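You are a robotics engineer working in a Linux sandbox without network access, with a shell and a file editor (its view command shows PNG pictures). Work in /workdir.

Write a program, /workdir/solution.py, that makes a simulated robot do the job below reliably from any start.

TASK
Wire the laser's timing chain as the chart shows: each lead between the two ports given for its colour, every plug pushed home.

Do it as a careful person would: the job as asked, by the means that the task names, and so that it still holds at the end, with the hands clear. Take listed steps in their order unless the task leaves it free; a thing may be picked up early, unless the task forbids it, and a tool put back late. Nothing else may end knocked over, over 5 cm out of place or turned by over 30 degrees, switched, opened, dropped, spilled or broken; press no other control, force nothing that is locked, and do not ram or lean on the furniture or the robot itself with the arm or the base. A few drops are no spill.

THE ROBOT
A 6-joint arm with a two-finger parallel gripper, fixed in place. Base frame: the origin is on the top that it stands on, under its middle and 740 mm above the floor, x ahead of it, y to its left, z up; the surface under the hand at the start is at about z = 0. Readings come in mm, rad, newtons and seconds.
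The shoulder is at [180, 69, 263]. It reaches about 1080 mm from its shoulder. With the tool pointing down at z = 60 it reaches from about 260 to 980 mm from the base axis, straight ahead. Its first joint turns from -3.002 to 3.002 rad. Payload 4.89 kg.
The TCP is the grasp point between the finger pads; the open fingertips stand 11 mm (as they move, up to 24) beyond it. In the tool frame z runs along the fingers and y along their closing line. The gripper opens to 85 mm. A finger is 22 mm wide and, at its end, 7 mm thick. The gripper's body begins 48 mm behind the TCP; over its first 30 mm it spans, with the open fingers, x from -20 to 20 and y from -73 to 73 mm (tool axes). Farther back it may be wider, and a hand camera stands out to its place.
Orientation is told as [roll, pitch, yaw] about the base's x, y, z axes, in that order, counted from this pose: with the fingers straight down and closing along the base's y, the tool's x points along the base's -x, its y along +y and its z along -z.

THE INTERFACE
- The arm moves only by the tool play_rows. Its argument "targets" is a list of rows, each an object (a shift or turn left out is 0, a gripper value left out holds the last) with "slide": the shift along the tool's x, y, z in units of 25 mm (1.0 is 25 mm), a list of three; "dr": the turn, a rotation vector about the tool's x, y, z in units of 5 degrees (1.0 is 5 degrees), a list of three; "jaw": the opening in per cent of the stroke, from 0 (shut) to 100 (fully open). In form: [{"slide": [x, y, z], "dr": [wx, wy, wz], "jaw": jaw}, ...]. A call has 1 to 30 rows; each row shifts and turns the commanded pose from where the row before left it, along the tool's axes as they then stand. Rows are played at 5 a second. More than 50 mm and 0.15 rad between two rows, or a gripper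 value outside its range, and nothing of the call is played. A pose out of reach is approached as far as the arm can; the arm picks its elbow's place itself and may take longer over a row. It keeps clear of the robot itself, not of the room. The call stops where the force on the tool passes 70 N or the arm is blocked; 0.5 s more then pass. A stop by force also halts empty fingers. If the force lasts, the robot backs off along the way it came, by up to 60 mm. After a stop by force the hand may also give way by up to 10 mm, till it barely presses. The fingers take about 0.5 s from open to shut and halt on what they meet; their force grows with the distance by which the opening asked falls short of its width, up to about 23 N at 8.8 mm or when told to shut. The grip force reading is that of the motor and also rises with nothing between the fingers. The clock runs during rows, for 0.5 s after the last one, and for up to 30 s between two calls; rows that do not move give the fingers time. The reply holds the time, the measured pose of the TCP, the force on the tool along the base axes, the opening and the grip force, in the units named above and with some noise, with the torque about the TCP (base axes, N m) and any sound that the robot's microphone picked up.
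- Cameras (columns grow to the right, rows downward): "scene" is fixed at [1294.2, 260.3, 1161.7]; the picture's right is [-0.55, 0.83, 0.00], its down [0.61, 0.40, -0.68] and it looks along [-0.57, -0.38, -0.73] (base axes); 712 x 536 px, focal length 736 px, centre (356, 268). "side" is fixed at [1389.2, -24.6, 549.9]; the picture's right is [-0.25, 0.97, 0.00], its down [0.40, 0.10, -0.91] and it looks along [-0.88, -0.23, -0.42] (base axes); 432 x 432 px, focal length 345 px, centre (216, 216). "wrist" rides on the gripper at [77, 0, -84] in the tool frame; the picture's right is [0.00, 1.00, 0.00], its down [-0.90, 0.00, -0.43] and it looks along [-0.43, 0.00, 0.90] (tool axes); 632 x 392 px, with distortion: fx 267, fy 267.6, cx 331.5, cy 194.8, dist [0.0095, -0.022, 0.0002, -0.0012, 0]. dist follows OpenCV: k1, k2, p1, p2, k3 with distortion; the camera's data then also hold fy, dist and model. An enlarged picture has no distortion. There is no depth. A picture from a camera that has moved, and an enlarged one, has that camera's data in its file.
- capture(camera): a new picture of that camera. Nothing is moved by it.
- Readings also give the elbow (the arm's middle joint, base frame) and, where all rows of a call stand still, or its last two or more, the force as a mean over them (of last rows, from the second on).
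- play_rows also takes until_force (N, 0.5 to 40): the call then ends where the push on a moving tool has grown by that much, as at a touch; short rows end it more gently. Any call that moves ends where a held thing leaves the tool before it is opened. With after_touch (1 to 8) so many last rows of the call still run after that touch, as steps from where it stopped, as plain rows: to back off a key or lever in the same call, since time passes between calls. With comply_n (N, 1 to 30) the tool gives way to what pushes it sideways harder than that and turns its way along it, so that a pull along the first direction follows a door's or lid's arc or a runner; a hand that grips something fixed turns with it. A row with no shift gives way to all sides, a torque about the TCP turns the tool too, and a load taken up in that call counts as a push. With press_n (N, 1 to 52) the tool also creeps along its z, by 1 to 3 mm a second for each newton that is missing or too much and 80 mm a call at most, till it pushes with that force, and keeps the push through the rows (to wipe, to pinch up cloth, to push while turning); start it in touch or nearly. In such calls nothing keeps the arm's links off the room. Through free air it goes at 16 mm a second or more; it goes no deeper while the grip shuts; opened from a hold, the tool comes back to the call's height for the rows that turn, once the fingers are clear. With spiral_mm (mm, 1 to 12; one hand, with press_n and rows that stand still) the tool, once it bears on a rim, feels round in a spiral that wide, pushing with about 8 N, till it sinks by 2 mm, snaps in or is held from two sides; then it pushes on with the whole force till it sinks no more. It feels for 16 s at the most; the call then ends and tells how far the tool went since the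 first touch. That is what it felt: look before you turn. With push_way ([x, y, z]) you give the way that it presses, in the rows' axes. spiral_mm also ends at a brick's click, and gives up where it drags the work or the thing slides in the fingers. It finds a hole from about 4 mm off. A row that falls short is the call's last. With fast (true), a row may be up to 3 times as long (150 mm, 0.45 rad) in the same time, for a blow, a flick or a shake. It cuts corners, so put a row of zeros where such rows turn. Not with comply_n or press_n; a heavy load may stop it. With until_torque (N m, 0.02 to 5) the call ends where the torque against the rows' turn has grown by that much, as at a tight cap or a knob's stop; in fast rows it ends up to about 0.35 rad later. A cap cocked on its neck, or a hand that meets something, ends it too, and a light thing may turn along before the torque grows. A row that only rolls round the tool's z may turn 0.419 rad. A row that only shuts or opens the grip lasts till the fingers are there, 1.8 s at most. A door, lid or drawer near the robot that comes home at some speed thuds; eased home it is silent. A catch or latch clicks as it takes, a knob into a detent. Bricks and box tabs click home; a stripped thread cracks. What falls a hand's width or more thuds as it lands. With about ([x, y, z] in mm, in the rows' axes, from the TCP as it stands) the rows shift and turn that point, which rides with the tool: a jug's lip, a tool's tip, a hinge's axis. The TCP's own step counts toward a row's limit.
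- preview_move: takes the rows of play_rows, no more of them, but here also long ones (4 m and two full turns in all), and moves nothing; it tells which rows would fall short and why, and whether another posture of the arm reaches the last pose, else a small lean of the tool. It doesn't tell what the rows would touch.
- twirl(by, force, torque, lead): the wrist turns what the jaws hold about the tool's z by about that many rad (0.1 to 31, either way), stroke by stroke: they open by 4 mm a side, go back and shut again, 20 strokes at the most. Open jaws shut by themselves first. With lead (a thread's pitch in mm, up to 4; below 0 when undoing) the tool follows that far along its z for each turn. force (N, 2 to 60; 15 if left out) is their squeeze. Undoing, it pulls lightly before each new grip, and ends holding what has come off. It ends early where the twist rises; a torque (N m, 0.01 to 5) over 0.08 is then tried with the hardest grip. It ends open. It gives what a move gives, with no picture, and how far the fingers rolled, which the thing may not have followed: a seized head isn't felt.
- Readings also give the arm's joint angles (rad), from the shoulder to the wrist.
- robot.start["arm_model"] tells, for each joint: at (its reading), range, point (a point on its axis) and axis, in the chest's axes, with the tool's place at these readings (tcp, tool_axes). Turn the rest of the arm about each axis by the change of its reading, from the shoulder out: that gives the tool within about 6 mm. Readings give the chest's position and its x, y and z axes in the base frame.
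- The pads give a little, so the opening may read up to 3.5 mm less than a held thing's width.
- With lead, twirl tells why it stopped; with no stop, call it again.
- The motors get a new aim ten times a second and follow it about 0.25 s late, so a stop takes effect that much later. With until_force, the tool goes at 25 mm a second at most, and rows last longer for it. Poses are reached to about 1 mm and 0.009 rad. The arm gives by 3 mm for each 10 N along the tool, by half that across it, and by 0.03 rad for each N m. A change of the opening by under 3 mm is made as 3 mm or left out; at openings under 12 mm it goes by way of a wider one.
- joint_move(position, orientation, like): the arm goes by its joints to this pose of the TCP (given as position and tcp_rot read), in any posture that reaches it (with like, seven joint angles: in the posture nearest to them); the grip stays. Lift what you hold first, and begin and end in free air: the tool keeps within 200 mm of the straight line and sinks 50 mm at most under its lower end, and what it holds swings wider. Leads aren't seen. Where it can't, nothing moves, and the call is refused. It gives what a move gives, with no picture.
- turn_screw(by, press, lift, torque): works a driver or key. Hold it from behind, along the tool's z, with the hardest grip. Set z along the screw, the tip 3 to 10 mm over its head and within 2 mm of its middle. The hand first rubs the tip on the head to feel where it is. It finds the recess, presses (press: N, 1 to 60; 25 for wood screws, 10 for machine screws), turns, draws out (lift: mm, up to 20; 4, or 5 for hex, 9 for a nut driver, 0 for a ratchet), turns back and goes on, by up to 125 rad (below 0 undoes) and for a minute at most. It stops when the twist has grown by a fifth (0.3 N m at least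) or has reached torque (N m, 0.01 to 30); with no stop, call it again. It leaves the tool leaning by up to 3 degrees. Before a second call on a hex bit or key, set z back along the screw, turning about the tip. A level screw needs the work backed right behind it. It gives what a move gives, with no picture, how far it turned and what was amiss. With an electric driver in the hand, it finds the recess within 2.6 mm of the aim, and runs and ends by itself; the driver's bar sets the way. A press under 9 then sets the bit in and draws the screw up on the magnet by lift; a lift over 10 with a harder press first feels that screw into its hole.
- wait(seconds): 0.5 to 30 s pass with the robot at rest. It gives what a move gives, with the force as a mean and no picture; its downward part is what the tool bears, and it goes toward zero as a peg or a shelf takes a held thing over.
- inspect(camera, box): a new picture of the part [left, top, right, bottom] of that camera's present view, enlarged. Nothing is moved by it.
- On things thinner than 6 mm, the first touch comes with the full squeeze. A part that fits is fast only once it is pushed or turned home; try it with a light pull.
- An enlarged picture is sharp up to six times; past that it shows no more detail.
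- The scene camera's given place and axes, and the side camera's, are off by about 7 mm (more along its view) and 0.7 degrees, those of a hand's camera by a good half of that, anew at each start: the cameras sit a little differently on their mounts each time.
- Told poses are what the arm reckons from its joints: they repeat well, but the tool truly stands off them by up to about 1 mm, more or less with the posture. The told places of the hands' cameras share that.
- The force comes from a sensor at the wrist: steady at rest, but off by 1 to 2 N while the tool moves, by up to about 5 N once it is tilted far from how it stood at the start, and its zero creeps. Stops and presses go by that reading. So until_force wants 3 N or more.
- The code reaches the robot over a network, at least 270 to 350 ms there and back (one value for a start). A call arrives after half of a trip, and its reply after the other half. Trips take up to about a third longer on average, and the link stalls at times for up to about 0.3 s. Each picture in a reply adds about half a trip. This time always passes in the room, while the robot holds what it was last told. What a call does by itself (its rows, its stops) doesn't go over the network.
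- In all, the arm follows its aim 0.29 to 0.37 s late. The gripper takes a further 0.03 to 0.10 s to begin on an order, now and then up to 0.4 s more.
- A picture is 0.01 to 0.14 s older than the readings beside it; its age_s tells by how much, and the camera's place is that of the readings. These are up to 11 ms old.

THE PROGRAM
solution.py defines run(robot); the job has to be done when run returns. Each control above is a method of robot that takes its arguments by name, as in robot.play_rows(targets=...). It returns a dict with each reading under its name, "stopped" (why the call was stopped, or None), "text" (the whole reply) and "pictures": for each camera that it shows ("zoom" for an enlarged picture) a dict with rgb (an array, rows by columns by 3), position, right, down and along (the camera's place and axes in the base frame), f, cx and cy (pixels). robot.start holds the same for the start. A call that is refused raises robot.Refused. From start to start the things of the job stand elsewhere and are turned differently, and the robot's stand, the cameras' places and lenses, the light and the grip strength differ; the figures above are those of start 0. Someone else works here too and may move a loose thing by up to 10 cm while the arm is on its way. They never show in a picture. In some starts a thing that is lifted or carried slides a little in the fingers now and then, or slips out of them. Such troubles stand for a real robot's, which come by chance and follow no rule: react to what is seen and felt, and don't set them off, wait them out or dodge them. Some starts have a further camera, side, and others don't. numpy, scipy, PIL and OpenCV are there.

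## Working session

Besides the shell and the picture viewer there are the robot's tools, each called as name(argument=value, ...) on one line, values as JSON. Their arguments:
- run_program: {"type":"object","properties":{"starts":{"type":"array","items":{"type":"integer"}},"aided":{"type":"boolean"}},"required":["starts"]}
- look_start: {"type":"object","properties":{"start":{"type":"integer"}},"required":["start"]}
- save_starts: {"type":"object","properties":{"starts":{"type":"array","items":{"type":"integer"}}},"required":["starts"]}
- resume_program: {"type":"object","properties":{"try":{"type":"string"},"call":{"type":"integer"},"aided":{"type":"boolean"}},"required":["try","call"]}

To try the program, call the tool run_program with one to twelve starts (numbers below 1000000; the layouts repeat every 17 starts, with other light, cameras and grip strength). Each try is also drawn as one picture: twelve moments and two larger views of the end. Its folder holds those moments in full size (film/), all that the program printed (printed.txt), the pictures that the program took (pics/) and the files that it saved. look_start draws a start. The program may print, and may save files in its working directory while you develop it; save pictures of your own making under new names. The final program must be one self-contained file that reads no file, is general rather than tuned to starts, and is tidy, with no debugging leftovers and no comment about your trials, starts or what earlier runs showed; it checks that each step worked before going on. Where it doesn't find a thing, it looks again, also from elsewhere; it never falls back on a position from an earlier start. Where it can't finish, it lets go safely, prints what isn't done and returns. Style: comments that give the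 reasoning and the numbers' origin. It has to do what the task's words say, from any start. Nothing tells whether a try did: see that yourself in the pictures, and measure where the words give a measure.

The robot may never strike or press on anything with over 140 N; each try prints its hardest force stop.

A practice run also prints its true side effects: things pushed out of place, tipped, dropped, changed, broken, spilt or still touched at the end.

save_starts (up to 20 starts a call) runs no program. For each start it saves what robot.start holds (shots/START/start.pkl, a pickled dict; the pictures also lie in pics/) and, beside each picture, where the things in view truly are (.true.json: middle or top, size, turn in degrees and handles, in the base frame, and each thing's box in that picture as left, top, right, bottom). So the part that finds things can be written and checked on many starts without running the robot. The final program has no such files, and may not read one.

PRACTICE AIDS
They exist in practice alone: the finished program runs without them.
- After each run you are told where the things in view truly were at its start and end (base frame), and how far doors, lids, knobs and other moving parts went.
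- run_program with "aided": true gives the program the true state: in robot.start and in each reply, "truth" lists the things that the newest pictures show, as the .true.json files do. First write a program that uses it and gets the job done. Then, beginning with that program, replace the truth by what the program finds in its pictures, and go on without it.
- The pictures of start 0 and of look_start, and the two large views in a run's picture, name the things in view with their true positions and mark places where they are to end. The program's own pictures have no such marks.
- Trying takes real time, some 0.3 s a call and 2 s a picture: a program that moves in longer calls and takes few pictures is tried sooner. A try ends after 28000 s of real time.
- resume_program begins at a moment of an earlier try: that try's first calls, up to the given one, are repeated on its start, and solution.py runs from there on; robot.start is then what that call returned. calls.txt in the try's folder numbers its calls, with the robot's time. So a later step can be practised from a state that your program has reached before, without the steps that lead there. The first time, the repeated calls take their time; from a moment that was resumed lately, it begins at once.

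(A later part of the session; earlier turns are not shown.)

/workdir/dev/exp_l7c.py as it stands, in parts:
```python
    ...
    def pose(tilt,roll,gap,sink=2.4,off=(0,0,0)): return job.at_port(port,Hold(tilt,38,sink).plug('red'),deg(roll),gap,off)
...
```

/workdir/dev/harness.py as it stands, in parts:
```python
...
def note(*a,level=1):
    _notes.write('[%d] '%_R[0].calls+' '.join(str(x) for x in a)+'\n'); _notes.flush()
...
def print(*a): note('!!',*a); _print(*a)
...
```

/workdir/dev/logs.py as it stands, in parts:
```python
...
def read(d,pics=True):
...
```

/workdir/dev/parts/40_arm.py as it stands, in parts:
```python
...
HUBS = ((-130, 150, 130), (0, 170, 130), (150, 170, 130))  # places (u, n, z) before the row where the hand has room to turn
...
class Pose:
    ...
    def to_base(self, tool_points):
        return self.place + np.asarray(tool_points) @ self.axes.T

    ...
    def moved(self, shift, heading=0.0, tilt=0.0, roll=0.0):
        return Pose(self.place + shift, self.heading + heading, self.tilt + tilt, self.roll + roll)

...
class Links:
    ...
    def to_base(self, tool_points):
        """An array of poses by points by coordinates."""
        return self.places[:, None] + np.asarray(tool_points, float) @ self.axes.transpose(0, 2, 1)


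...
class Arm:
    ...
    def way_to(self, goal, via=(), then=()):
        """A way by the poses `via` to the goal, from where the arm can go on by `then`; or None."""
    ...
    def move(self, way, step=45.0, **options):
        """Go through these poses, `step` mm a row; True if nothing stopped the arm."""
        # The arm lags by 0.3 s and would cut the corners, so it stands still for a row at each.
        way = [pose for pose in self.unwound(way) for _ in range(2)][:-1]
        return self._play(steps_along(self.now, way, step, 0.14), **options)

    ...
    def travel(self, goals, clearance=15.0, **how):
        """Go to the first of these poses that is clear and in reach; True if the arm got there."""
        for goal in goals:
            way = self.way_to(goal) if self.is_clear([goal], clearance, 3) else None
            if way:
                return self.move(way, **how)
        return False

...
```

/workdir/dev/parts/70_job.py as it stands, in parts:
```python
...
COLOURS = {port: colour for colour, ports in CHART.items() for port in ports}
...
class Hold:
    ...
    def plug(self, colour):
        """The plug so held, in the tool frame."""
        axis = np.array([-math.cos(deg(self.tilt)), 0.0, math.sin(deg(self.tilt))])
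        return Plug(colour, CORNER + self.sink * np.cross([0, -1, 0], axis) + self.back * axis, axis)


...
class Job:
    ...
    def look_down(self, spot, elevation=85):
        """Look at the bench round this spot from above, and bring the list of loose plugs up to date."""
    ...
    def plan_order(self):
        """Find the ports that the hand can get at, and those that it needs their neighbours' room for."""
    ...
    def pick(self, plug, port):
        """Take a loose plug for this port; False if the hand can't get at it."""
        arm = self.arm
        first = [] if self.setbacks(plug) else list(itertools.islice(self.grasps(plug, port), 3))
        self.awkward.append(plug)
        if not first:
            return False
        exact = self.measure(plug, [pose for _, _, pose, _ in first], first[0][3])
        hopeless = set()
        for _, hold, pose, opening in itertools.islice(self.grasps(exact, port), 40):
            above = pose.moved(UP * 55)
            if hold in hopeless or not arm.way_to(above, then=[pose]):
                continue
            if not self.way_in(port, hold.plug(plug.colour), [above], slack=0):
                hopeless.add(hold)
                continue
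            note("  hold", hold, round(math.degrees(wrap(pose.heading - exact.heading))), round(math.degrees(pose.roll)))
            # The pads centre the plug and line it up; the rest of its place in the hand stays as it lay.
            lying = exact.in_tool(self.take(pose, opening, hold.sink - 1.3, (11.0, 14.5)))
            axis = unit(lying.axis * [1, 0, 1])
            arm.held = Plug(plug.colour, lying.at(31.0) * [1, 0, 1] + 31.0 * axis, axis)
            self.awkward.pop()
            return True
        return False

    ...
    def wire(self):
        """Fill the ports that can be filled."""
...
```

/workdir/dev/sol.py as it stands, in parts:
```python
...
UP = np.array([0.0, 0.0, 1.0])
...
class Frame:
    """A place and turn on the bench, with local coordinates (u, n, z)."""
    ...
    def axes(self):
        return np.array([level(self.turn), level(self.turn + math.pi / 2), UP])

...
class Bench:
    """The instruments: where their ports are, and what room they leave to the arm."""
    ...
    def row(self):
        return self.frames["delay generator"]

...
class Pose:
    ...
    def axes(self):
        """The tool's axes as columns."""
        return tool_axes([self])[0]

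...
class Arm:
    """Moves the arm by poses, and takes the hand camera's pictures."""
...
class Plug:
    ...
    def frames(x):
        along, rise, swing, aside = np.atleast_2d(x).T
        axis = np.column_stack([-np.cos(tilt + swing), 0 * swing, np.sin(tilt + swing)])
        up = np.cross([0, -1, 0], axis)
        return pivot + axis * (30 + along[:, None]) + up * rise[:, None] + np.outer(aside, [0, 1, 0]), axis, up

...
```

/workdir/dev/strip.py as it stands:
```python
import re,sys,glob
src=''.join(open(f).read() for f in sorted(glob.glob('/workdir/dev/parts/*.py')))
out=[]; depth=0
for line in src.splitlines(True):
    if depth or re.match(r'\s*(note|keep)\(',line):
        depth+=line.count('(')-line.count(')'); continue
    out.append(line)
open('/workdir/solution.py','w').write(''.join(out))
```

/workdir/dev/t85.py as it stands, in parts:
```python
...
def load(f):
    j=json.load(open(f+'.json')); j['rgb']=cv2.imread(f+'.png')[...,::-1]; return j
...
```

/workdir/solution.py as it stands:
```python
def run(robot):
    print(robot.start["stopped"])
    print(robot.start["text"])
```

```bash
cd /workdir; cp dev/old/final_v39.py solution.py; cd dev; cat build.sh; ls parts; diff -r parts old/parts_v39 && echo parts same; grep -n "the hand can't get there" -B8 -A6 parts/*.py; grep -n "def travel" -A10 parts/*.py; grep -n "def note" -A12 parts/*.py *.py | head -40
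```

```text
#!/bin/bash
# usage: build.sh [experiment.py|final]
cd /workdir/dev
if [ "$1" = final ]; then python3 strip.py; else cat parts/*.py $1 harness.py > ../solution.py; fi
cat parts/*.py > sol.py
python3 -m py_compile ../solution.py && wc -l ../solution.py
10_head.py
20_view.py
30_ports.py
40_arm.py
50_plugs.py
60_survey.py
70_job.py
parts same
parts/70_job.py-355-        return best
parts/70_job.py-356-
parts/70_job.py-357-    def take(self, pose, opening, play, widths):
parts/70_job.py-358-        """Come down on a thing, at most `play` short of this pose, and shut the fingers on it; returns where."""
parts/70_job.py-359-        arm = self.arm
parts/70_job.py-360-        way = arm.way_to(pose.moved(UP * 40), then=[pose])
parts/70_job.py-361-        self.missed.append(pose)
parts/70_job.py-362-        if not way or not arm.move(way, jaw=opening):
parts/70_job.py:363:            raise Mishap("the hand can't get there")
parts/70_job.py-364-        self.recent, self.spots = [], []
parts/70_job.py-365-        if not arm.move([pose], until_force=SNAG) and arm.now.place[2] > pose.place[2] + play:
parts/70_job.py-366-            raise Mishap("the fingers came down on something")
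parts/70_job.py-367-        arm.shut(widest=2 * PLUG_RADIUS + 2)  # a plug that is squeezed together with a cable springs out
parts/70_job.py-368-        if not widths[0] < arm.width < widths[1]:
parts/70_job.py-369-            raise (NoPlug if 2 < arm.width < min(widths[0], 4) else Mishap)(f"the fingers shut to {arm.width} mm")
parts/40_arm.py:339:    def travel(self, goals, clearance=15.0, **how):
parts/40_arm.py-340-        """Go to the first of these poses that is clear and in reach; True if the arm got there."""
parts/40_arm.py-341-        for goal in goals:
parts/40_arm.py-342-            way = self.way_to(goal) if self.is_clear([goal], clearance, 3) else None
parts/40_arm.py-343-            if way:
parts/40_arm.py-344-                return self.move(way, **how)
parts/40_arm.py-345-        return False
parts/40_arm.py-346-
parts/40_arm.py-347-    # ---- looking
parts/40_arm.py-348-
parts/40_arm.py-349-    def viewpoint(self, target, heading, elevation, distance, drop=0.0):
harness.py:33:def note(*a,level=1):
harness.py-34-    _notes.write('[%d] '%_R[0].calls+' '.join(str(x) for x in a)+'\n'); _notes.flush()
harness.py-35-_print=print
harness.py-36-def print(*a): note('!!',*a); _print(*a)
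harness.py-37-_kept=open('kept.pkl','wb')
harness.py-38-def keep(tag,job,view,plug=None):
harness.py-39-    p=plug or job.arm.held or Plug('red',UP,UP)
harness.py-40-    _pickle.dump((tag,_R[0].calls,job.cast,dict(colour=p.colour,tip=p.tip,axis=p.axis),vars(view)|{'leads':None,'filled':set(job.bench.filled),'pose':vars(getattr(view,'pose',job.arm.now)),'rgb':cv2.imencode('.webp',view.rgb,[cv2.IMWRITE_WEBP_QUALITY, 101 if tag!='down' else 100])[1]},
harness.py-41-        {k:vars(f) for k,f in job.bench.frames.items()},job.bench.port_height),_kept); _kept.flush()
```

```bash
cd /workdir/dev; python3 - <<'EOF'
p='parts/40_arm.py'; s=open(p).read()
old='''                return self.move(way, **how)
        return False

    # ---- looking
'''
new='''                return self.move(way, **how)
        return False

    def approach(self, goal, then, **how):
        """Go to a pose from where the arm can go on by `then`; True if it got there.

        A preview's long rows may skip a spot where the arm would meet itself. The arm then halts short of that spot,
        as it would on every try from the same side, so it sets out afresh from over the open bench.
        """
        way = self.way_to(goal, then=then)
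        if way and self.move(way, **how):
            return True
        if way and self.reading["stopped"]:
            return False
        note("approach: afresh from a hub", bool(way), self.reading["text"][-260:])
        hubs = [replace(self.now, place=self.bench.row.to_base(place) + 50 * UP) for place in HUBS[::-1]]
        way = self.travel(hubs) and self.way_to(goal, then=then)
        return bool(way) and self.move(way, **how)

    # ---- looking
'''
assert s.count(old)==1; open(p,'w').write(s.replace(old,new))
p='parts/70_job.py'; s=open(p).read()
old='''        way = arm.way_to(pose.moved(UP * 40), then=[pose])
        self.missed.append(pose)
        if not way or not arm.move(way, jaw=opening):
'''
new='''        self.missed.append(pose)
        if not arm.approach(pose.moved(UP * 40), [pose], jaw=opening):
'''
assert s.count(old)==1; open(p,'w').write(s.replace(old,new))
EOF
cat strip.py; ./build.sh empty.py; grep -n "def approach" -A18 ../solution.py
```

```text
import re,sys,glob
src=''.join(open(f).read() for f in sorted(glob.glob('/workdir/dev/parts/*.py')))
out=[]; depth=0
for line in src.splitlines(True):
    if depth or re.match(r'\s*(note|keep)\(',line):
        depth+=line.count('(')-line.count(')'); continue
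    out.append(line)
open('/workdir/solution.py','w').write(''.join(out))
2079 ../solution.py
764:    def approach(self, goal, then, **how):
765-        """Go to a pose from where the arm can go on by `then`; True if it got there.
766-
767-        A preview's long rows may skip a spot where the arm would meet itself. The arm then halts short of that spot,
768-        as it would on every try from the same side, so it sets out afresh from over the open bench.
769-        """
770-        way = self.way_to(goal, then=then)
771-        if way and self.move(way, **how):
772-            return True
773-        if way and self.reading["stopped"]:
774-            return False
775-        note("approach: afresh from a hub", bool(way), self.reading["text"][-260:])
776-        hubs = [replace(self.now, place=self.bench.row.to_base(place) + 50 * UP) for place in HUBS[::-1]]
777-        way = self.travel(hubs) and self.way_to(goal, then=then)
778-        return bool(way) and self.move(way, **how)
779-
780-    # ---- looking
781-
782-    def viewpoint(self, target, heading, elevation, distance, drop=0.0):
```

run_program(starts=[9018,9017])

```text
start 9018: the program ran to its end; ended at 1377 s after 693 calls; force stops 0; side effects: none; picture: runs/066_start9018/film.png
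truly, at the start (base frame, mm): green lead middle [591.0, -154.0, 3.0]; green plug middle [451.0, -231.0, 7.0], turned -43.0 degrees; green plug middle [477.0, -266.0, 7.0], turned 116.0 degrees; white lead middle [243.0, -65.0, 3.0]; white plug middle [395.0, -115.0, 7.0], turned 67.0 degrees; white plug middle [380.0, -149.0, 7.0], turned -152.0 degrees; red lead middle [810.0, -188.0, 3.0]; red plug middle [652.0, -213.0, 7.0], turned 140.0 degrees; red plug middle [664.0, -254.0, 7.0], turned 114.0 degrees; orange lead middle [355.0, -51.0, 3.0]; orange plug middle [503.0, -114.0, 7.0], turned 108.0 degrees; orange plug middle [481.0, -151.0, 7.0], turned 71.0 degrees; yellow lead middle [730.0, -201.0, 3.0]; yellow plug middle [590.0, -277.0, 6.0], turned 127.0 degrees; yellow plug middle [614.0, -312.0, 6.0], turned 129.0 degrees; blue lead middle [220.0, -288.0, 3.0]
truly, at the end (base frame, mm): green lead middle [414.0, -249.0, 17.0]; green plug middle [369.0, -388.0, 40.0], turned 61.0 degrees; green plug middle [545.0, -388.0, 40.0], turned 38.0 degrees; white lead middle [306.0, -262.0, 27.0]; white plug middle [156.0, -372.0, 40.0], turned -2.0 degrees; white plug middle [455.0, -388.0, 40.0], turned 6.0 degrees; red lead middle [785.0, -318.0, 15.0]; red plug middle [818.0, -373.0, 40.0], turned 1.0 degrees; red plug middle [635.0, -388.0, 40.0], turned 5.0 degrees; orange lead middle [280.0, -268.0, 21.0]; orange plug middle [309.0, -389.0, 40.0], turned 2.0 degrees; orange plug middle [211.0, -375.0, 40.0], turned 175.0 degrees; yellow lead middle [725.0, -280.0, 18.0]; yellow plug middle [757.0, -373.0, 40.0], turned 180.0 degrees; yellow plug middle [590.0, -388.0, 40.0], turned 173.0 degrees; blue lead middle [303.0, -290.0, 17.0]
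blue lead to TRIG: the fingers came down on something
white lead to E: the hand can't get there
orange lead to MONITOR: the plug doesn't go into the port
white lead to CH 2: the plug is not where it was seen
All twelve plugs are home.
real 978 s, cpu 101 s

start 9017: the program ran to its end; ended at 1052 s after 560 calls; force stops 0; side effects: none; picture: runs/066_start9017/film.png
truly, at the start (base frame, mm): green lead middle [838.0, -11.0, 3.0]; green plug middle [681.0, 18.0, 7.0], turned -82.0 degrees; green plug middle [679.0, -25.0, 7.0], turned 77.0 degrees; white lead middle [245.0, -24.0, 3.0]; white plug middle [386.0, 59.0, 7.0], turned -79.0 degrees; white plug middle [396.0, 17.0, 7.0], turned 107.0 degrees; red lead middle [622.0, -248.0, 3.0]; red plug middle [468.0, -211.0, 7.0], turned 78.0 degrees; red plug middle [459.0, -253.0, 7.0], turned 34.0 degrees; orange lead middle [317.0, -2.0, 4.0]; orange plug middle [471.0, -51.0, 6.0], turned -113.0 degrees; orange plug middle [449.0, -89.0, 7.0], turned -112.0 degrees; yellow lead middle [815.0, -228.0, 3.0]; yellow plug middle [658.0, -193.0, 7.0], turned -53.0 degrees; yellow plug middle [656.0, -246.0, 7.0], turned 114.0 degrees; blue lead middle [236.0, -205.0, 3.0]
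truly, at the end (base frame, mm): green lead middle [461.0, -150.0, 20.0]; green plug middle [370.0, -288.0, 40.0], turned 178.0 degrees; green plug middle [545.0, -288.0, 40.0], turned 40.0 degrees; white lead middle [295.0, -188.0, 18.0]; white plug middle [154.0, -256.0, 40.0], turned -10.0 degrees; white plug middle [455.0, -288.0, 40.0], turned 13.0 degrees; red lead middle [743.0, -247.0, 21.0]; red plug middle [815.0, -288.0, 40.0], turned -177.0 degrees; red plug middle [635.0, -288.0, 40.0], turned -1.0 degrees; orange lead middle [255.0, -158.0, 19.0]; orange plug middle [208.0, -267.0, 40.0], turned -14.0 degrees; orange plug middle [310.0, -288.0, 40.0], turned 0.0 degrees; yellow lead middle [740.0, -191.0, 15.0]; yellow plug middle [755.0, -288.0, 40.0], turned 166.0 degrees; yellow plug middle [590.0, -288.0, 40.0], turned 7.0 degrees; blue lead middle [305.0, -194.0, 17.0]
blue lead to TRIG: the port can't be reached with the plug held so
All twelve plugs are home.
real 618 s, cpu 74 s
```

```bash
cd /workdir; ls runs/066_start9018; grep -n -E "approach|!!" -A3 runs/066_start9018/notes.txt | cut -c1-260 | head -90; echo ----; grep -n -E "approach|!!" -B3 -A3 runs/066_start9017/notes.txt | cut -c1-260 | head -40
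```

```text
calls.txt
film
film.png
kept.pkl
log.pkl
notes.txt
pics
printed.txt
solution.py
14:[74] !! blue lead to TRIG: the fingers came down on something
15-[78] == blue TRIG [-95.  85.] 9 0.97 
16-[82]   measured [ 448.5 -318.6    5.8] 1.6 2 [1.   1.   1.   0.79 0.92 0.71 0.79]
17-[82]   hold Hold(tilt=16, back=38, sink=5.5) 0 0
--
53:[202] approach: afresh from a hub False _force: 0.0
54-joint angles: [-0.93, 0.161, 0.0, 2.752, 3.128, 1.454, -0.499]
55-elbow: [106.1, -50.0, 682.8]
56-joints allow a turn about the tool's z of: [3.491, -2.443]
--
59:[205] !! white lead to E: the hand can't get there
60-[209] == yellow B [71. 94.] -51 0.96 {'red', 'orange'}
61-[213]   measured [ 616.  -310.5    5.9] 1.1 2 [1.   0.68 0.92 1.   0.73 0.79 1.  ]
62-[213]   hold Hold(tilt=20, back=38, sink=5.5) 0 0
--
110:[389] !! orange lead to MONITOR: the plug doesn't go into the port
111-[393] == orange MONITOR [-21. 281.] 84 0.92 
112-[397]   measured [ 524.5 -123.7    5.8] 1.2 2 [1.   1.   1.   0.96 0.96 1.   1.  ]
113-[397]   hold Hold(tilt=20, back=38, sink=5.5) 0 0
--
175:[618] !! white lead to CH 2: the plug is not where it was seen
176-[622] == white CH 2 [-196.  232.] -36 0.88 
177-[622]   laying [-195.  234.   30.] to [-130.  359.   32.] -40 skew 0 r 6.5 set()
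178-[632] == white CH 2 [-131.  358.] -75 0.85 
--
215:[693] !! All twelve plugs are home.
216:[693] !! real 978 s, cpu 101 s
----
56-[220] == blue TRIG [ 19. 113.] 48 0.98 
57-[224]   measured [ 563.3 -190.8    5.7] 0.9 2 [0.95 0.91 0.96 0.92 0.92 0.93 0.93]
58-[225]   hold Hold(tilt=17, back=32.5, sink=2.4) 0 0
59:[234] !! blue lead to TRIG: the port can't be reached with the plug held so
60-[238] == blue TRIG [ 20. 114.] 48 0.98 
61-[242]   measured [ 564.6 -190.6    5.6] 0.9 2 [1.   0.91 1.   0.92 0.96 0.93 1.  ]
62-[243]   hold Hold(tilt=17, back=32.5, sink=2.4) 0 0
--
165-[557]   out CH 2 -0.0
166-[559]   sits TRIG [ 1.4 -0.8 -0.1] [0.55 0.64 1.   0.   0.   0.14 0.  ]
167-[559]   out TRIG -0.8
168:[560] !! All twelve plugs are home.
169:[560] !! real 618 s, cpu 74 s
```

```bash
cd /workdir; sed -n 46,60p runs/066_start9018/notes.txt | cut -c1-220; sed -n 100,116p runs/066_start9018/notes.txt | cut -c1-420; cat dev/harness.py; ls dev/*.py | tr '\n' ' '; grep -l "kept" dev/e*.py dev/x*.py dev/r*.py 2>/dev/null
```

```text
[186]   sits C [ 0.4 -0.8  0.1] [1.   1.   1.   1.   0.92 0.86 1.  ]
[186]   out C -0.2
[188]   sits GATE [ 0.6 -1.2 -0.1] [1.   1.   1.   1.   0.92 0.86 0.86]
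[188]   out GATE -0.8
[194] == white E [-167.  256.] 66 0.95 
[198]   measured [ 376.5 -148.4    6.4] 0.8 2 [1.   0.95 0.77 1.   1.   1.   0.93]
[200]   hold Hold(tilt=14, back=38, sink=5.5) 0 0
[202] approach: afresh from a hub False _force: 0.0
joint angles: [-0.93, 0.161, 0.0, 2.752, 3.128, 1.454, -0.499]
elbow: [106.1, -50.0, 682.8]
joints allow a turn about the tool's z of: [3.491, -2.443]
chest position: [0.0, 0.0, 262.9]
chest axes: [[1.0, 0.0, 0.0], [0.0, 1.0, 0.0], [0.0, 0.0, 1.0]]
[205] !! white lead to E: the hand can't get there
[209] == yellow B [71. 94.] -51 0.96 {'red', 'orange'}
[339]   push False 3.3/0 0.9/-0 -0.0/2 -0.2/6 -0.3/10 -0.7/12 [-0. 12. -1.]
[342]   held [0.1 0.2 1.1] -1.7 0.43 12.7 23.4
[343]   start [1.4 3.3 0.5] [0. 3. 0.] 0.0 [5. 5.] None False
[356]   push False 3.3/0 1.0/1 0.1/2 0.1/7 -0.3/10 -0.6/12 -1.1/14 -1.4/15 -2.4/17 -2.5/16 -4.6/17 -7.2/15 -10.2/11 [ 0. 11. -4.]
[359]   held [0.6 0.4 9.4] -12.2 0.35 12.7 23.0
[360]   start [-2.4  3.5  0.2] [0. 3. 0.] 0.0 [5. 5.] None False
[377]   push False 3.6/0 1.1/0 -0.1/1 -1.4/0 -3.8/0 -5.3/-0 -7.1/0 -8.4/3 -8.7/6 -9.0/9 -9.6/10 -11.6/10 -12.8/9 -13.9/9 -15.2/8 -16.0/8 -18.0/7 [ 0.  7. -2.]
[380]   held [-2.5 -0.5 -0.6] -4.1 0.39 12.7 23.3
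[387]   sits MONITOR [-0.2  0.7  0. ] [0.   0.   0.   0.   0.15 0.29 0.  ]
[389]   sits MONITOR [-0.  11.2  0.8] [0.   0.   0.   0.   0.   0.   0.43]
[389] !! orange lead to MONITOR: the plug doesn't go into the port
[393] == orange MONITOR [-21. 281.] 84 0.92 
[397]   measured [ 524.5 -123.7    5.8] 1.2 2 [1.   1.   1.   0.96 0.96 1.   1.  ]
[397]   hold Hold(tilt=20, back=38, sink=5.5) 0 0
[404]   held [ 0.2 -0.7 -0.1] 0.8 0.63 12.7 23.4
[404]   ports [[-1.0, 0.0, 0.5]]
[405]   start [-0.6  2.8  1.5] [-1.   3.   0.5] 0.0 [5. 5.] None False

# ===================== development harness (not part of the final program) =====================
import pickle as _pickle, time as _time
np.set_printoptions(precision=2, suppress=True, linewidth=200)
class _Recorder:
    def __init__(self, robot):
        self._r = robot; self.Refused = robot.Refused; self.start = robot.start; self.calls = 0
        self._f = open('log.pkl', 'wb'); self._put('start', {}, robot.start)
    def _put(self, name, kw, rep):
        if isinstance(rep, dict):
            rep = dict(rep)
            rep['pictures'] = {k: dict(v, rgb=cv2.imencode('.webp', v['rgb'], [cv2.IMWRITE_WEBP_QUALITY, 97])[1]) for k, v in rep.get('pictures', {}).items()}
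        _pickle.dump((name, kw, rep), self._f); self._f.flush()
    def __getattr__(self, name):
        def call(**kw):
            try: rep = getattr(self._r, name)(**kw)
            except self.Refused as e:
                self._put(name, kw, str(e)); print('REFUSED', name, e); raise
            self.calls += 1
            self._put(name, kw, rep)
            return rep
        return call
_real_run = run
def run(robot):
    t = _time.time(); c = _time.process_time()
    try: _real_run(_Recorder(robot))
    finally: print('real %.0f s, cpu %.0f s' % (_time.time() - t, _time.process_time() - c))
_R=[None]
_init=_Recorder.__init__
def _init2(self,robot): _init(self,robot); _R[0]=self
_Recorder.__init__=_init2
_notes=open('notes.txt','w')
def note(*a,level=1):
    _notes.write('[%d] '%_R[0].calls+' '.join(str(x) for x in a)+'\n'); _notes.flush()
_print=print
def print(*a): note('!!',*a); _print(*a)
_kept=open('kept.pkl','wb')
def keep(tag,job,view,plug=None):
    p=plug or job.arm.held or Plug('red',UP,UP)
    _pickle.dump((tag,_R[0].calls,job.cast,dict(colour=p.colour,tip=p.tip,axis=p.axis),vars(view)|{'leads':None,'filled':set(job.bench.filled),'pose':vars(getattr(view,'pose',job.arm.now)),'rgb':cv2.imencode('.webp',view.rgb,[cv2.IMWRITE_WEBP_QUALITY, 101 if tag!='down' else 100])[1]},
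        {k:vars(f) for k,f in job.bench.frames.items()},job.bench.port_height),_kept); _kept.flush()
dev/base.py dev/body.py dev/body2.py dev/body3.py dev/body4.py dev/cam.py dev/closeups.py dev/downs.py dev/e1.py dev/e2.py dev/e3.py dev/e4.py dev/e5.py dev/e6.py dev/e7.py dev/e8.py dev/ed.py dev/empty.py dev/exp_close.py dev/exp_draw.py dev/exp_guess.py dev/exp_l7.py dev/exp_l7b.py dev/exp_l7c.py dev/exp_lift.py dev/exp_one.py dev/exp_repush.py dev/exp_s2.py dev/exp_scan.py dev/exp_survey.py dev/exp_tol.py dev/exp_tol2.py dev/exp_touch.py dev/fp.py dev/harness.py dev/info.py dev/kept.py dev/logs.py dev/montage.py dev/pic.py dev/prevdata.py dev/replay.py dev/ringfit.py dev/scan7.py dev/show.py dev/sol.py dev/strip.py dev/t1.py dev/t10.py dev/t11.py dev/t12.py dev/t13.py dev/t14.py dev/t15.py dev/t16.py dev/t17.py dev/t18.py dev/t19.py dev/t2.py dev/t20.py dev/t21.py dev/t22.py dev/t23.py dev/t24.py dev/t25.py dev/t26.py dev/t27.py dev/t28.py dev/t29.py dev/t3.py dev/t30.py dev/t31.py dev/t32.py dev/t33.py dev/t34.py dev/t35.py dev/t36.py dev/t37.py dev/t38.py dev/t39.py dev/t4.py dev/t40.py dev/t41.py dev/t42.py dev/t43.py dev/t44.py dev/t45.py dev/t46.py dev/t47.py dev/t48.py dev/t49.py dev/t5.py dev/t50.py dev/t51.py dev/t52.py dev/t53.py dev/t54.py dev/t6.py dev/t60.py dev/t61.py dev/t62.py dev/t63.py dev/t64.py dev/t65.py dev/t66.py dev/t67.py dev/t68.py dev/t7.py dev/t70.py dev/t71.py dev/t72.py dev/t73.py dev/t74.py dev/t75.py dev/t77.py dev/t8.py dev/t80.py dev/t81.py dev/t82.py dev/t83.py dev/t84.py dev/t85.py dev/t9.py dev/replay.py
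dev/ringfit.py
```

```bash
cd /workdir; sed -n 190,208p runs/066_start9018/calls.txt | tr '\n' ';'; python3 - <<'EOF'
import pickle
f=open('/workdir/runs/066_start9018/log.pkl','rb'); L=[]
try:
    while True: L.append(pickle.load(f))
except EOFError: pass
print(len(L), type(L[0]))
if len(L)==1: L=L[0]
for i,e in enumerate(L):
    if 192<=i<=206:
        print(i, str(e)[:60], '...', str(e)[-420:]); print()
EOF
sed -n '/^class Job/,/def is_loose/p' dev/parts/70_job.py
```

```text
190 360.8 s inspect;191 364.0 s play_rows;192 364.4 s inspect;193 367.0 s play_rows;194 367.4 s inspect;195 371.7 s play_rows;196 372.1 s inspect;197 373.8 s play_rows;198 374.3 s inspect;199 375.0 s preview_move;200 375.4 s preview_move;201 375.9 s preview_move;202 376.3 s preview_move;203 378.9 s play_rows;204 379.3 s preview_move;205 379.7 s preview_move;206 380.9 s play_rows;207 383.1 s play_rows;208 386.6 s play_rows;694 <class 'tuple'>
192 ('inspect', {'camera': 'wrist', 'box': [150, 0, 512, 225]},  ...  an f, cx and cy of its own', '1.71 times; it has an f, cx and cy of its own': '', 'pictures': {'zoom': {'position': array([ 442.9, -101.4,  317.9]), 'right': array([1.0e+00, 2.0e-04, 6.1e-03]), 'down': array([-0.0021, -0.9332,  0.3592]), 'along': array([ 0.0058, -0.3592, -0.9332]), 'f': 456.9, 'cx': 315.7, 'cy': 337.7, 'age_s': 0.025, 'rgb': array([ 82,  73,  70, ..., 128,   0,   0], shape=(35686,), dtype=uint8)}}})

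193 ('play_rows', {'targets': [{'slide': [-0.05354633192255129,  ... tcp_rot': [0.007, 0.077, -1.569], 'ft_force': [0.8, -1.0, -0.2], 'ft_torque': [0.14, 0.1, -0.01], 'grip_width': 18.9, 'gripper_force': 0.1, 'joint angles': [-1.012, -0.312, 0.0, 2.389, 2.016, 1.525, 0.555], 'elbow': [-3.0, 114.0, 667.1], "joints allow a turn about the tool's z of": [2.443, -3.491], 'chest position': [0.0, 0.0, 262.9], 'chest axes': [[1.0, 0.0, 0.0], [0.0, 1.0, 0.0], [0.0, 0.0, 1.0]], 'pictures': {}})

194 ('inspect', {'camera': 'wrist', 'box': [150, 0, 512, 225]},  ...  f, cx and cy of its own', '1.71 times; it has an f, cx and cy of its own': '', 'pictures': {'zoom': {'position': array([ 339.5, -105.6,  318.4]), 'right': array([1.0e+00, 8.0e-04, 2.4e-03]), 'down': array([-2.000e-04, -9.323e-01,  3.617e-01]), 'along': array([ 0.0025, -0.3617, -0.9323]), 'f': 456.9, 'cx': 315.7, 'cy': 337.7, 'age_s': 0.027, 'rgb': array([82, 73, 70, ..., 80,  0,  0], shape=(35952,), dtype=uint8)}}})

195 ('play_rows', {'targets': [{'slide': [0.27453399750434837, 0 ...  'tcp_rot': [0.0, -0.236, -0.417], 'ft_force': [0.8, -0.8, -0.5], 'ft_torque': [0.09, 0.09, 0.02], 'grip_width': 18.9, 'gripper_force': 0.1, 'joint angles': [-0.75, 0.175, 0.0, 2.74, 3.138, 1.496, -0.325], 'elbow': [119.1, -44.9, 682.0], "joints allow a turn about the tool's z of": [3.316, -2.618], 'chest position': [0.0, 0.0, 262.9], 'chest axes': [[1.0, 0.0, 0.0], [0.0, 1.0, 0.0], [0.0, 0.0, 1.0]], 'pictures': {}})

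196 ('inspect', {'camera': 'wrist', 'box': [147, 104, 357, 234]} ...  cx and cy of its own', '3.00 times; it has an f, cx and cy of its own': '', 'pictures': {'zoom': {'position': array([306.3, -64.4, 149.5]), 'right': array([ 4.063e-01,  9.137e-01, -6.000e-04]), 'down': array([ 0.7099, -0.3153,  0.6298]), 'along': array([ 0.5753, -0.2563, -0.7767]), 'f': 801.3, 'cx': 554.4, 'cy': 272.1, 'age_s': 0.043, 'rgb': array([ 82,  73,  70, ..., 208,   0,   0], shape=(23478,), dtype=uint8)}}})

197 ('play_rows', {'targets': [{'slide': [-0.01878861938397823,  ... p_rot': [-0.003, -0.245, -0.417], 'ft_force': [0.5, 0.2, 0.5], 'ft_torque': [-0.04, 0.08, -0.02], 'grip_width': 18.9, 'gripper_force': 0.0, 'joint angles': [-0.93, 0.161, 0.0, 2.752, 3.128, 1.454, -0.499], 'elbow': [106.1, -50.0, 682.8], "joints allow a turn about the tool's z of": [3.491, -2.443], 'chest position': [0.0, 0.0, 262.9], 'chest axes': [[1.0, 0.0, 0.0], [0.0, 1.0, 0.0], [0.0, 0.0, 1.0]], 'pictures': {}})

198 ('inspect', {'camera': 'wrist', 'box': [232, 102, 442, 232]} ... it has an f, cx and cy of its own', '3.00 times; it has an f, cx and cy of its own': '', 'pictures': {'zoom': {'position': array([ 286.2, -109.6,  149.8]), 'right': array([ 0.4064,  0.9137, -0.0057]), 'down': array([ 0.707 , -0.3105,  0.6354]), 'along': array([ 0.5788, -0.2624, -0.7721]), 'f': 801.3, 'cx': 298.7, 'cy': 277.9, 'age_s': 0.035, 'rgb': array([82, 73, 70, ..., 16,  0,  0], shape=(26350,), dtype=uint8)}}})

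199 ('preview_move', {'targets': [{'slide': [0.09794798294823583 ... 91418673, 0.00448972975980848]}, {'slide': [0.28143214358217183, 7.632783294297952e-18, 1.0633888980795048], 'dr': [7.951386703658794e-17, 0.0, 6.088067639266744e-16]}, {'slide': [0.2814321435821718, 7.632783294297949e-18, 1.0633888980795045], 'dr': [2.248895149267492e-16, 3.719597160385834e-18, 6.088067639266743e-16]}]}, {'stopped': None, 'text': 'every row is in reach', 'every row is in reach': '', 'pictures': {}})

200 ('preview_move', {'targets': [{'slide': [0.09794798294823583 ... 5]}, {'slide': [-0.8493347784761625, -3.774715727444682e-16, 0.7270697587376651], 'dr': [1.3309670922895056e-15, -1.5985726849507173e-16, 5.0230763593048655e-15]}, {'slide': [-0.9702957262759964, 1.221266198812755e-16, 0.2419218955996677], 'dr': [-3.9221639955848875e-16, 1.5985726849507173e-16, -1.899207318142637e-15]}]}, {'stopped': None, 'text': 'every row is in reach', 'every row is in reach': '', 'pictures': {}})

201 ('preview_move', {'targets': [{'slide': [0.24348177782137906 ... 44033819633372e-16, 1.6274733123356174e-16, 1.2176135278533488e-15]}]}, {'stopped': None, 'text': "would fall short: row 2 (row 2: the arm would meet the robot's body; short by 31.0 mm and 0.0 rad; another posture of the arm reaches the last pose)", 'would fall short': "row 2 (row 2: the arm would meet the robot's body; short by 31.0 mm and 0.0 rad; another posture of the arm reaches the last pose)", 'pictures': {}})

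202 ('preview_move', {'targets': [{'slide': [0.24348177782137906 ... 44033819633372e-16, 1.6274733123356174e-16, 1.2176135278533488e-15]}]}, {'stopped': None, 'text': "would fall short: row 2 (row 2: the arm would meet the robot's body; short by 31.0 mm and 0.0 rad; another posture of the arm reaches the last pose)", 'would fall short': "row 2 (row 2: the arm would meet the robot's body; short by 31.0 mm and 0.0 rad; another posture of the arm reaches the last pose)", 'pictures': {}})

203 ('play_rows', {'targets': [{'slide': [-1.7104414687130562, 0 ... _rot': [-0.007, -0.239, -0.417], 'ft_force': [0.4, 0.6, 0.3], 'ft_torque': [-0.1, 0.07, -0.02], 'grip_width': 18.9, 'gripper_force': 0.0, 'joint angles': [-0.565, 0.496, 0.0, 1.749, 2.484, 1.543, -0.143], 'elbow': [235.0, -101.9, 636.8], "joints allow a turn about the tool's z of": [3.142, -2.793], 'chest position': [0.0, 0.0, 262.9], 'chest axes': [[1.0, 0.0, 0.0], [0.0, 1.0, 0.0], [0.0, 0.0, 1.0]], 'pictures': {}})

204 ('preview_move', {'targets': [{'slide': [1.548525718168719,  ... 3819633372e-16, 1.6274733123356174e-16, 1.2176135278533488e-15]}]}, {'stopped': None, 'text': "would fall short: row 10 (row 10: the arm would meet the robot's body; short by 40.0 mm and 0.0 rad; another posture of the arm reaches the last pose)", 'would fall short': "row 10 (row 10: the arm would meet the robot's body; short by 40.0 mm and 0.0 rad; another posture of the arm reaches the last pose)", 'pictures': {}})

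205 ('preview_move', {'targets': [{'slide': [1.548525718168719,  ... 3819633372e-16, 1.6274733123356174e-16, 1.2176135278533488e-15]}]}, {'stopped': None, 'text': "would fall short: row 10 (row 10: the arm would meet the robot's body; short by 40.0 mm and 0.0 rad; another posture of the arm reaches the last pose)", 'would fall short': "row 10 (row 10: the arm would meet the robot's body; short by 40.0 mm and 0.0 rad; another posture of the arm reaches the last pose)", 'pictures': {}})

206 ('play_rows', {'targets': [{'jaw': 22.352941176470587}]}, {' ... t_force': [-0.1, 0.8, 0.2], 'mean force': [0.02, 0.72, 0.17], 'ft_torque': [-0.14, 0.0, -0.05], 'grip_width': 18.9, 'gripper_force': 0.1, 'joint angles': [-0.565, 0.496, 0.0, 1.754, 2.491, 1.541, -0.145], 'elbow': [234.1, -102.1, 637.0], "joints allow a turn about the tool's z of": [3.142, -2.793], 'chest position': [0.0, 0.0, 262.9], 'chest axes': [[1.0, 0.0, 0.0], [0.0, 1.0, 0.0], [0.0, 0.0, 1.0]], 'pictures': {}})

class Job:
    def __init__(self, arm, bench):
        self.arm, self.bench = arm, bench
        self.cast = None  # the grey bench's chroma in the hand camera's pictures
        self.loose = []   # the plugs on the bench, as last seen
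        self.views = []   # the pictures from above, the newest first
        self.recent = []  # those taken since a lead was last touched
        self.spots = []   # and the places that they were meant to show
        self.docking = {}  # what `docking_cost` has worked out
        self.waits = {}   # port: the ports that its plug would shut off
        self.cramped = set()  # the ports that the hand has to squeeze in to
        self.failures = dict.fromkeys(CHART, 0)
        self.awkward = []  # the plugs that couldn't be taken as they lay
        self.phantoms = []  # the findings that turned out to be no plugs, such as two cables side by side
        self.missed = []   # the poses in which the fingers didn't get what they came for
        self.proud = set()  # the ports whose plugs were last seen standing out

    # ---- finding plugs

    def look_down(self, spot, elevation=85):
        """Look at the bench round this spot from above, and bring the list of loose plugs up to date."""
        arm = self.arm
        self.spots.append(spot)
        sides = sorted(itertools.product((0, 30, -30, 60, -60, 90, -90), (0, 5, -8, -16, -25), (320, 370)),
                       key=lambda side: abs(side[0]) / 30 + abs(side[1]) / 4 + side[2] / 50)
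        if not arm.travel(arm.viewpoint(spot * [1, 1, 0], self.bench.row.inward - deg(aside), deg(elevation + steeper),
                                        distance, deg(16)) for aside, steeper, distance in sides):
            return
        # This part of the picture is free of the fingers.
        view = View(arm.robot.inspect(camera="wrist", box=[150, 0, 512, 225])["pictures"]["zoom"], arm.camera_error)
        if self.cast is None:
            tints = chroma(view.rgb)
            self.cast = np.median(tints.real) + 1j * np.median(tints.imag)
        view.leads = mark_leads(view, self.cast, {COLOURS[port] for port in self.bench.filled})
        self.views.insert(0, view)
        self.recent.append(view)
        keep("down", self, view)
        found = [plug for plug in find_plugs(view, self.bench, self.cast) if self.is_loose(plug)]
        for plug in found:
            plug.cable = trace_cable(plug, view, self.cast)
            plug.under = lying_across(plug, [plug.at(COLLAR_END + 2), plug.at(BOOT_END)] + [place for place, _ in plug.cable])
        # An older finding stands unless this picture shows that the plug has moved since.
        older = [plug for plug in self.loose if all(math.dist(plug.middle, other.middle) > 11 for other in found)
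                 and (plug.view in self.recent or not view.shows(view.project(plug.at([-5, 70])), 10).all())]
        plugs = sorted(found + older, key=lambda plug: (plug.view not in self.recent, -plug.score))
        self.loose = [plug for colour, ports in CHART.items()
                      for plug in [plug for plug in plugs if plug.colour == colour][:len(set(ports) - self.bench.filled)]]

    def is_loose(self, plug):
```

```bash
cd /workdir/dev; cat exp_draw.py; echo -----; cat kept.py; echo -----; sed -n '/^def survey/,/^class Mishap/p' parts/*.py | tail -40; grep -n "UP \* 40\|UP \* 55\|^SNAG\|^LEG\|^FIRM" parts/70_job.py; sed -n 1,45p parts/70_job.py
```

```text
_connect = Job.connect
_drawn = set()
def _connect2(self, plug, port):
    _connect(self, plug, port)
    if plug.colour in ("blue", "red") and plug.colour not in _drawn and len(set(CHART[plug.colour]) & self.bench.filled) == 1:
        _drawn.add(plug.colour)
        print("FORCED draw_out", port)
        self.draw_out(port)
        note("  drawn", port in self.bench.filled, self.bench.row.to_local(self.arm.now.place).round())
Job.connect = _connect2
-----
import sys; sys.path.insert(0,'/workdir/dev')
from sol import *
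import pickle, glob
np.set_printoptions(precision=2,suppress=True,linewidth=200)
def load(pattern):
    out=[]
    for d in sorted(glob.glob('/workdir/runs/'+pattern)):
        with open(d+'/kept.pkl','rb') as f:
            while True:
                try: tag,call,cast,p,v,frames,ph=pickle.load(f)
                except Exception: break
                w=View.__new__(View); w.__dict__.update(v); w.rgb=cv2.imdecode(v['rgb'],1); w.pose=Pose(**v['pose'])
                b=Bench(Frame(0,0,0)); b.frames={k:Frame(**x) for k,x in frames.items()}; b.port_height=ph
                out.append(dict(run=d.split('/')[-1],tag=tag,call=call,cast=cast,plug=Plug(**p),view=w,bench=b))
    return out
-----
def survey(arm):
    """Find the instruments and their ports, beginning afresh from other viewpoints as long as that fails."""
    guesses = [guess_row(View(picture)) for name, picture in arm.robot.start["pictures"].items() if name != "wrist"]
    guesses.sort(key=lambda guess: -guess[1])
    # A guess tends to lie behind the row, so one round begins farther out.
    for (turn, out), (row, _) in itertools.product(((0, 0), (0, 60), (-12, 0), (12, 0)), guesses):
        arm.bench, arm.camera_error = Bench(row.shifted(0.0, out)), np.zeros(6)
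        try:
            place_instruments(arm, turn)
            calibrate(arm, turn)
            return arm.bench
        except Unfinished as reason:
            print(f"Looking again, as {reason}.")
    raise Unfinished("the ports were not found")


# ------------------------------------------------------------------------------------------------ the job

CORNER = np.array([FINGER_HALF_WIDTH, 0.0, FINGER_END])  # the fingers' lowest edge while the hand leans back
DEEP = PLUG_RADIUS - 1.0                        # that edge goes so far below a plug's axis: to 1 mm over the bench,
SHALLOW = PLUG_RADIUS - 2 * CABLE_RADIUS - 0.1  # or just over the cables that lie on it
LEAD_LENGTH = 550.0
LEG = 280.0  # a lead at rest is a hairpin, with its bend so far behind the tips
SNAG = 6.0   # a seated plug comes out at 8.5 N, so no lead is pulled harder than this
FIRM = 16.0  # unless its plug is meant to come out
SNUG = 0.7   # from above, against its port's ring, a plug that is home is seen within this of its place
HOME = 1.5   # and within this from any side; a plug snaps in about this far from home
GIVE = 0.27  # mm by which the arm gives for each newton
MOST_TRIES = 12  # failures allowed for each lead in a round
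COLOURS = {port: colour for colour, ports in CHART.items() for port in ports}
# Places (u, n) before the row to look down on when a plug is missing, the likeliest first, and how steeply.
LOOKOUTS = [(-130, 130, 85), (70, 130, 85), (70, 300, 85), (-130, 300, 85), (-130, 450, 85), (120, 450, 85), (270, 150, 85),
            (-330, 130, 85), (-300, 380, 85), (300, 320, 85), (-60, 40, 60), (200, 50, 60), (-280, 50, 60),
            (-200, 180, 62), (20, 200, 62)]


class Mishap(Exception):
8:LEG = 280.0  # a lead at rest is a hairpin, with its bend so far behind the tips
9:SNAG = 6.0   # a seated plug comes out at 8.5 N, so no lead is pulled harder than this
10:FIRM = 16.0  # unless its plug is meant to come out
361:        if not arm.approach(pose.moved(UP * 40), [pose], jaw=opening):
385:            above = pose.moved(UP * 55)
472:            if arm.way_to(pose.moved(UP * 40), then=[pose] + way):

# ------------------------------------------------------------------------------------------------ the job

CORNER = np.array([FINGER_HALF_WIDTH, 0.0, FINGER_END])  # the fingers' lowest edge while the hand leans back
DEEP = PLUG_RADIUS - 1.0                        # that edge goes so far below a plug's axis: to 1 mm over the bench,
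SHALLOW = PLUG_RADIUS - 2 * CABLE_RADIUS - 0.1  # or just over the cables that lie on it
LEAD_LENGTH = 550.0
LEG = 280.0  # a lead at rest is a hairpin, with its bend so far behind the tips
SNAG = 6.0   # a seated plug comes out at 8.5 N, so no lead is pulled harder than this
FIRM = 16.0  # unless its plug is meant to come out
SNUG = 0.7   # from above, against its port's ring, a plug that is home is seen within this of its place
HOME = 1.5   # and within this from any side; a plug snaps in about this far from home
GIVE = 0.27  # mm by which the arm gives for each newton
MOST_TRIES = 12  # failures allowed for each lead in a round
COLOURS = {port: colour for colour, ports in CHART.items() for port in ports}
# Places (u, n) before the row to look down on when a plug is missing, the likeliest first, and how steeply.
LOOKOUTS = [(-130, 130, 85), (70, 130, 85), (70, 300, 85), (-130, 300, 85), (-130, 450, 85), (120, 450, 85), (270, 150, 85),
            (-330, 130, 85), (-300, 380, 85), (300, 320, 85), (-60, 40, 60), (200, 50, 60), (-280, 50, 60),
            (-200, 180, 62), (20, 200, 62)]


class Mishap(Exception):
    """A step didn't work, but may when it is tried afresh."""


class NoPlug(Mishap):
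    """The fingers found a mere cable where a plug was seen."""


class OutOfReach(Mishap):
    """The hand can't get at a lead's loose end."""


@dataclass(frozen=True)
class Hold:
    """A way to hold a plug: the hand leans back by `tilt`; its lowest edge is `back` behind the tip, `sink` under it."""
    tilt: float
    back: float
    sink: float

    @property
    def cost(self):
        """How far it is from the firmest hold, which has 17 mm of the barrel between the pads."""
        return abs(self.tilt - 20) / 7 + abs(self.back - 38) / 5 + 2 * (self.sink < DEEP)
```

```bash
cd /workdir/dev; python3 - <<'EOF'
p='parts/70_job.py'; s=open(p).read()
def rep(a,b):
    global s
    assert s.count(a)==1,(a,s.count(a)); s=s.replace(a,b)
rep('''LEAD_LENGTH = 550.0
''','''HOVER = 40 * UP  # the last of the way down to a lead is felt, from above all that lies on the bench
LEAD_LENGTH = 550.0
''')
rep('arm.approach(pose.moved(UP * 40), [pose], jaw=opening)','arm.approach(pose.moved(HOVER), [pose], jaw=opening)')
rep('arm.way_to(pose.moved(UP * 40), then=[pose] + way)','arm.way_to(pose.moved(HOVER), then=[pose] + way)')
rep('''            above = pose.moved(UP * 55)
            if hold in hopeless or not arm.way_to(above, then=[pose]):
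''','''            if hold in hopeless or not arm.way_to(pose.moved(HOVER), then=[pose]):
''')
rep('hold.plug(plug.colour), [above], slack=0)','hold.plug(plug.colour), [pose.moved(UP * 55)], slack=0)')
open(p,'w').write(s)
EOF
sed -n '/    def pick/,/    def pinches/p' parts/70_job.py; sed -n '/    def way_in/,/    def plan_order/p' parts/70_job.py;  sed -n '/    def wanted/,/    def grasps/p' parts/70_job.py
./build.sh empty.py
python3 - <<'EOF'
import sys; sys.path.insert(0,'/workdir/dev')
from kept import *
K=[k for k in load('066_start9018') if k['tag']=='down'][0]
v=K['view']
err=np.concatenate([Rotation.from_matrix(v.axes@v.told_axes.T).as_rotvec(), v.told_axes@(v.place-v.told_place)])
fr={k:tuple(map(float,(f.x,f.y,f.turn))) for k,f in K['bench'].frames.items()}
open('/workdir/dev/exp_8.py','w').write(f'''
def run(robot):
    first = robot.start
    first.setdefault("pictures", {{}}).update(robot.capture(camera="wrist")["pictures"])
    arm = Arm(robot)
    arm.reading = robot.wait(seconds=0.5)
    arm.bench = bench = Bench(Frame(0, 0, 0))
    bench.frames = {{k: Frame(*f) for k, f in {fr!r}.items()}}
    bench.port_height = {float(K['bench'].port_height)!r}
    arm.camera_error = np.array({err.tolist()!r})
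    job = Job(arm, bench)
    job.plan_order()
    bench.filled = set(COLOURS) - {{"CH 2", "A", "LAMP"}}
    job.failures["red"] = 99
    job.look_down(np.array([200.0, -10.0, 0.0]))
    job.wire()
    print(sorted(bench.filled))
''')
print(err, fr)
EOF
```

```text
    def pick(self, plug, port):
        """Take a loose plug for this port; False if the hand can't get at it."""
        arm = self.arm
        first = [] if self.setbacks(plug) else list(itertools.islice(self.grasps(plug, port), 3))
        self.awkward.append(plug)
        if not first:
            return False
        exact = self.measure(plug, [pose for _, _, pose, _ in first], first[0][3])
        hopeless = set()
        for _, hold, pose, opening in itertools.islice(self.grasps(exact, port), 40):
            if hold in hopeless or not arm.way_to(pose.moved(HOVER), then=[pose]):
                continue
            if not self.way_in(port, hold.plug(plug.colour), [pose.moved(UP * 55)], slack=0):
                hopeless.add(hold)
                continue
            note("  hold", hold, round(math.degrees(wrap(pose.heading - exact.heading))), round(math.degrees(pose.roll)))
            # The pads centre the plug and line it up; the rest of its place in the hand stays as it lay.
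            lying = exact.in_tool(self.take(pose, opening, hold.sink - 1.3, (11.0, 14.5)))
            axis = unit(lying.axis * [1, 0, 1])
            arm.held = Plug(plug.colour, lying.at(31.0) * [1, 0, 1] + 31.0 * axis, axis)
            self.awkward.pop()
            return True
        return False

    def pinches(self, plug):
    def way_in(self, port, held, via, slack):
        """A way by these poses that ends with the held plug just before the port, from where it can go home; or None."""
        for _, (entry, *rest) in itertools.islice(self.docks(port, held, slack), 8):
            way = self.arm.way_to(entry, via, then=rest)
            if way:
                return way + rest[:1]
        return None

    def plan_order(self):
    def wanted(self, port):
        return port in self.waits and port not in self.bench.filled and self.failures[COLOURS[port]] < MOST_TRIES

    def open_ports(self, colour):
        """The ports to fill now. A lead isn't begun while its other end would have to lie about and get buried."""
        ports = list(filter(self.wanted, CHART[colour]))
        return [] if any(self.wanted(other) and other not in ports for port in ports for other in self.waits[port]) else ports

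    def grasps(self, plug, port):
2079 ../solution.py
[-0.    0.    0.   -1.76  1.64  1.35] {'laser driver': (787.4450829216295, -389.93344894041957, 0.010105588559517266), 'delay generator': (544.7327402290329, -405.2720585627545, -1.4320996013392143e-05), 'gate unit': (339.54574756897085, -405.3960339894507, -0.0018040069882522699), 'oscilloscope': (149.45105662476868, -388.99262777664455, -0.05322879959981678)}
```

```bash
cd /workdir/dev; ./build.sh exp_8.py; grep -n "_real_run\|^def run" ../solution.py
```

```text
2095 ../solution.py
2023:def run(robot):
2039:def run(robot):
2077:_real_run = run
2078:def run(robot):
2080:    try: _real_run(_Recorder(robot))
```

resume_program(try="064_start9018", call=437)

```text
start 9018: the program ran to its end; ended at 961 s after 87 calls; force stops 0; side effects: none; picture: runs/067_start9018/film.png
truly, at the start (base frame, mm): green lead middle [591.0, -154.0, 3.0]; green plug middle [451.0, -231.0, 7.0], turned -43.0 degrees; green plug middle [477.0, -266.0, 7.0], turned 116.0 degrees; white lead middle [243.0, -65.0, 3.0]; white plug middle [395.0, -115.0, 7.0], turned 67.0 degrees; white plug middle [380.0, -149.0, 7.0], turned -152.0 degrees; red lead middle [810.0, -188.0, 3.0]; red plug middle [652.0, -213.0, 7.0], turned 140.0 degrees; red plug middle [664.0, -254.0, 7.0], turned 114.0 degrees; orange lead middle [355.0, -51.0, 3.0]; orange plug middle [503.0, -114.0, 7.0], turned 108.0 degrees; orange plug middle [481.0, -151.0, 7.0], turned 71.0 degrees; yellow lead middle [730.0, -201.0, 3.0]; yellow plug middle [590.0, -277.0, 6.0], turned 127.0 degrees; yellow plug middle [614.0, -312.0, 6.0], turned 129.0 degrees; blue lead middle [220.0, -288.0, 3.0]
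truly, at the end (base frame, mm): green lead middle [470.0, -311.0, 15.0]; green plug middle [370.0, -388.0, 40.0], turned 167.0 degrees; green plug middle [545.0, -388.0, 40.0], turned 6.0 degrees; white lead middle [311.0, -265.0, 22.0]; white plug middle [156.0, -372.0, 40.0], turned 175.0 degrees; white plug middle [455.0, -388.0, 40.0], turned 16.0 degrees; red lead middle [790.0, -207.0, 4.0]; red plug middle [622.0, -220.0, 7.0], turned -102.0 degrees; red plug middle [651.0, -258.0, 7.0], turned -84.0 degrees; orange lead middle [277.0, -234.0, 15.0]; orange plug middle [210.0, -375.0, 40.0], turned 172.0 degrees; orange plug middle [310.0, -388.0, 40.0], turned 140.0 degrees; yellow lead middle [712.0, -267.0, 15.0]; yellow plug middle [758.0, -373.0, 40.0], turned -22.0 degrees; yellow plug middle [590.0, -388.0, 40.0], turned 177.0 degrees; blue lead middle [303.0, -293.0, 17.0]
['B', 'C', 'CH 1', 'CH 2', 'D', 'E', 'GATE', 'MONITOR', 'Q-SWITCH', 'TRIG']
real 111 s, cpu 10 s
```

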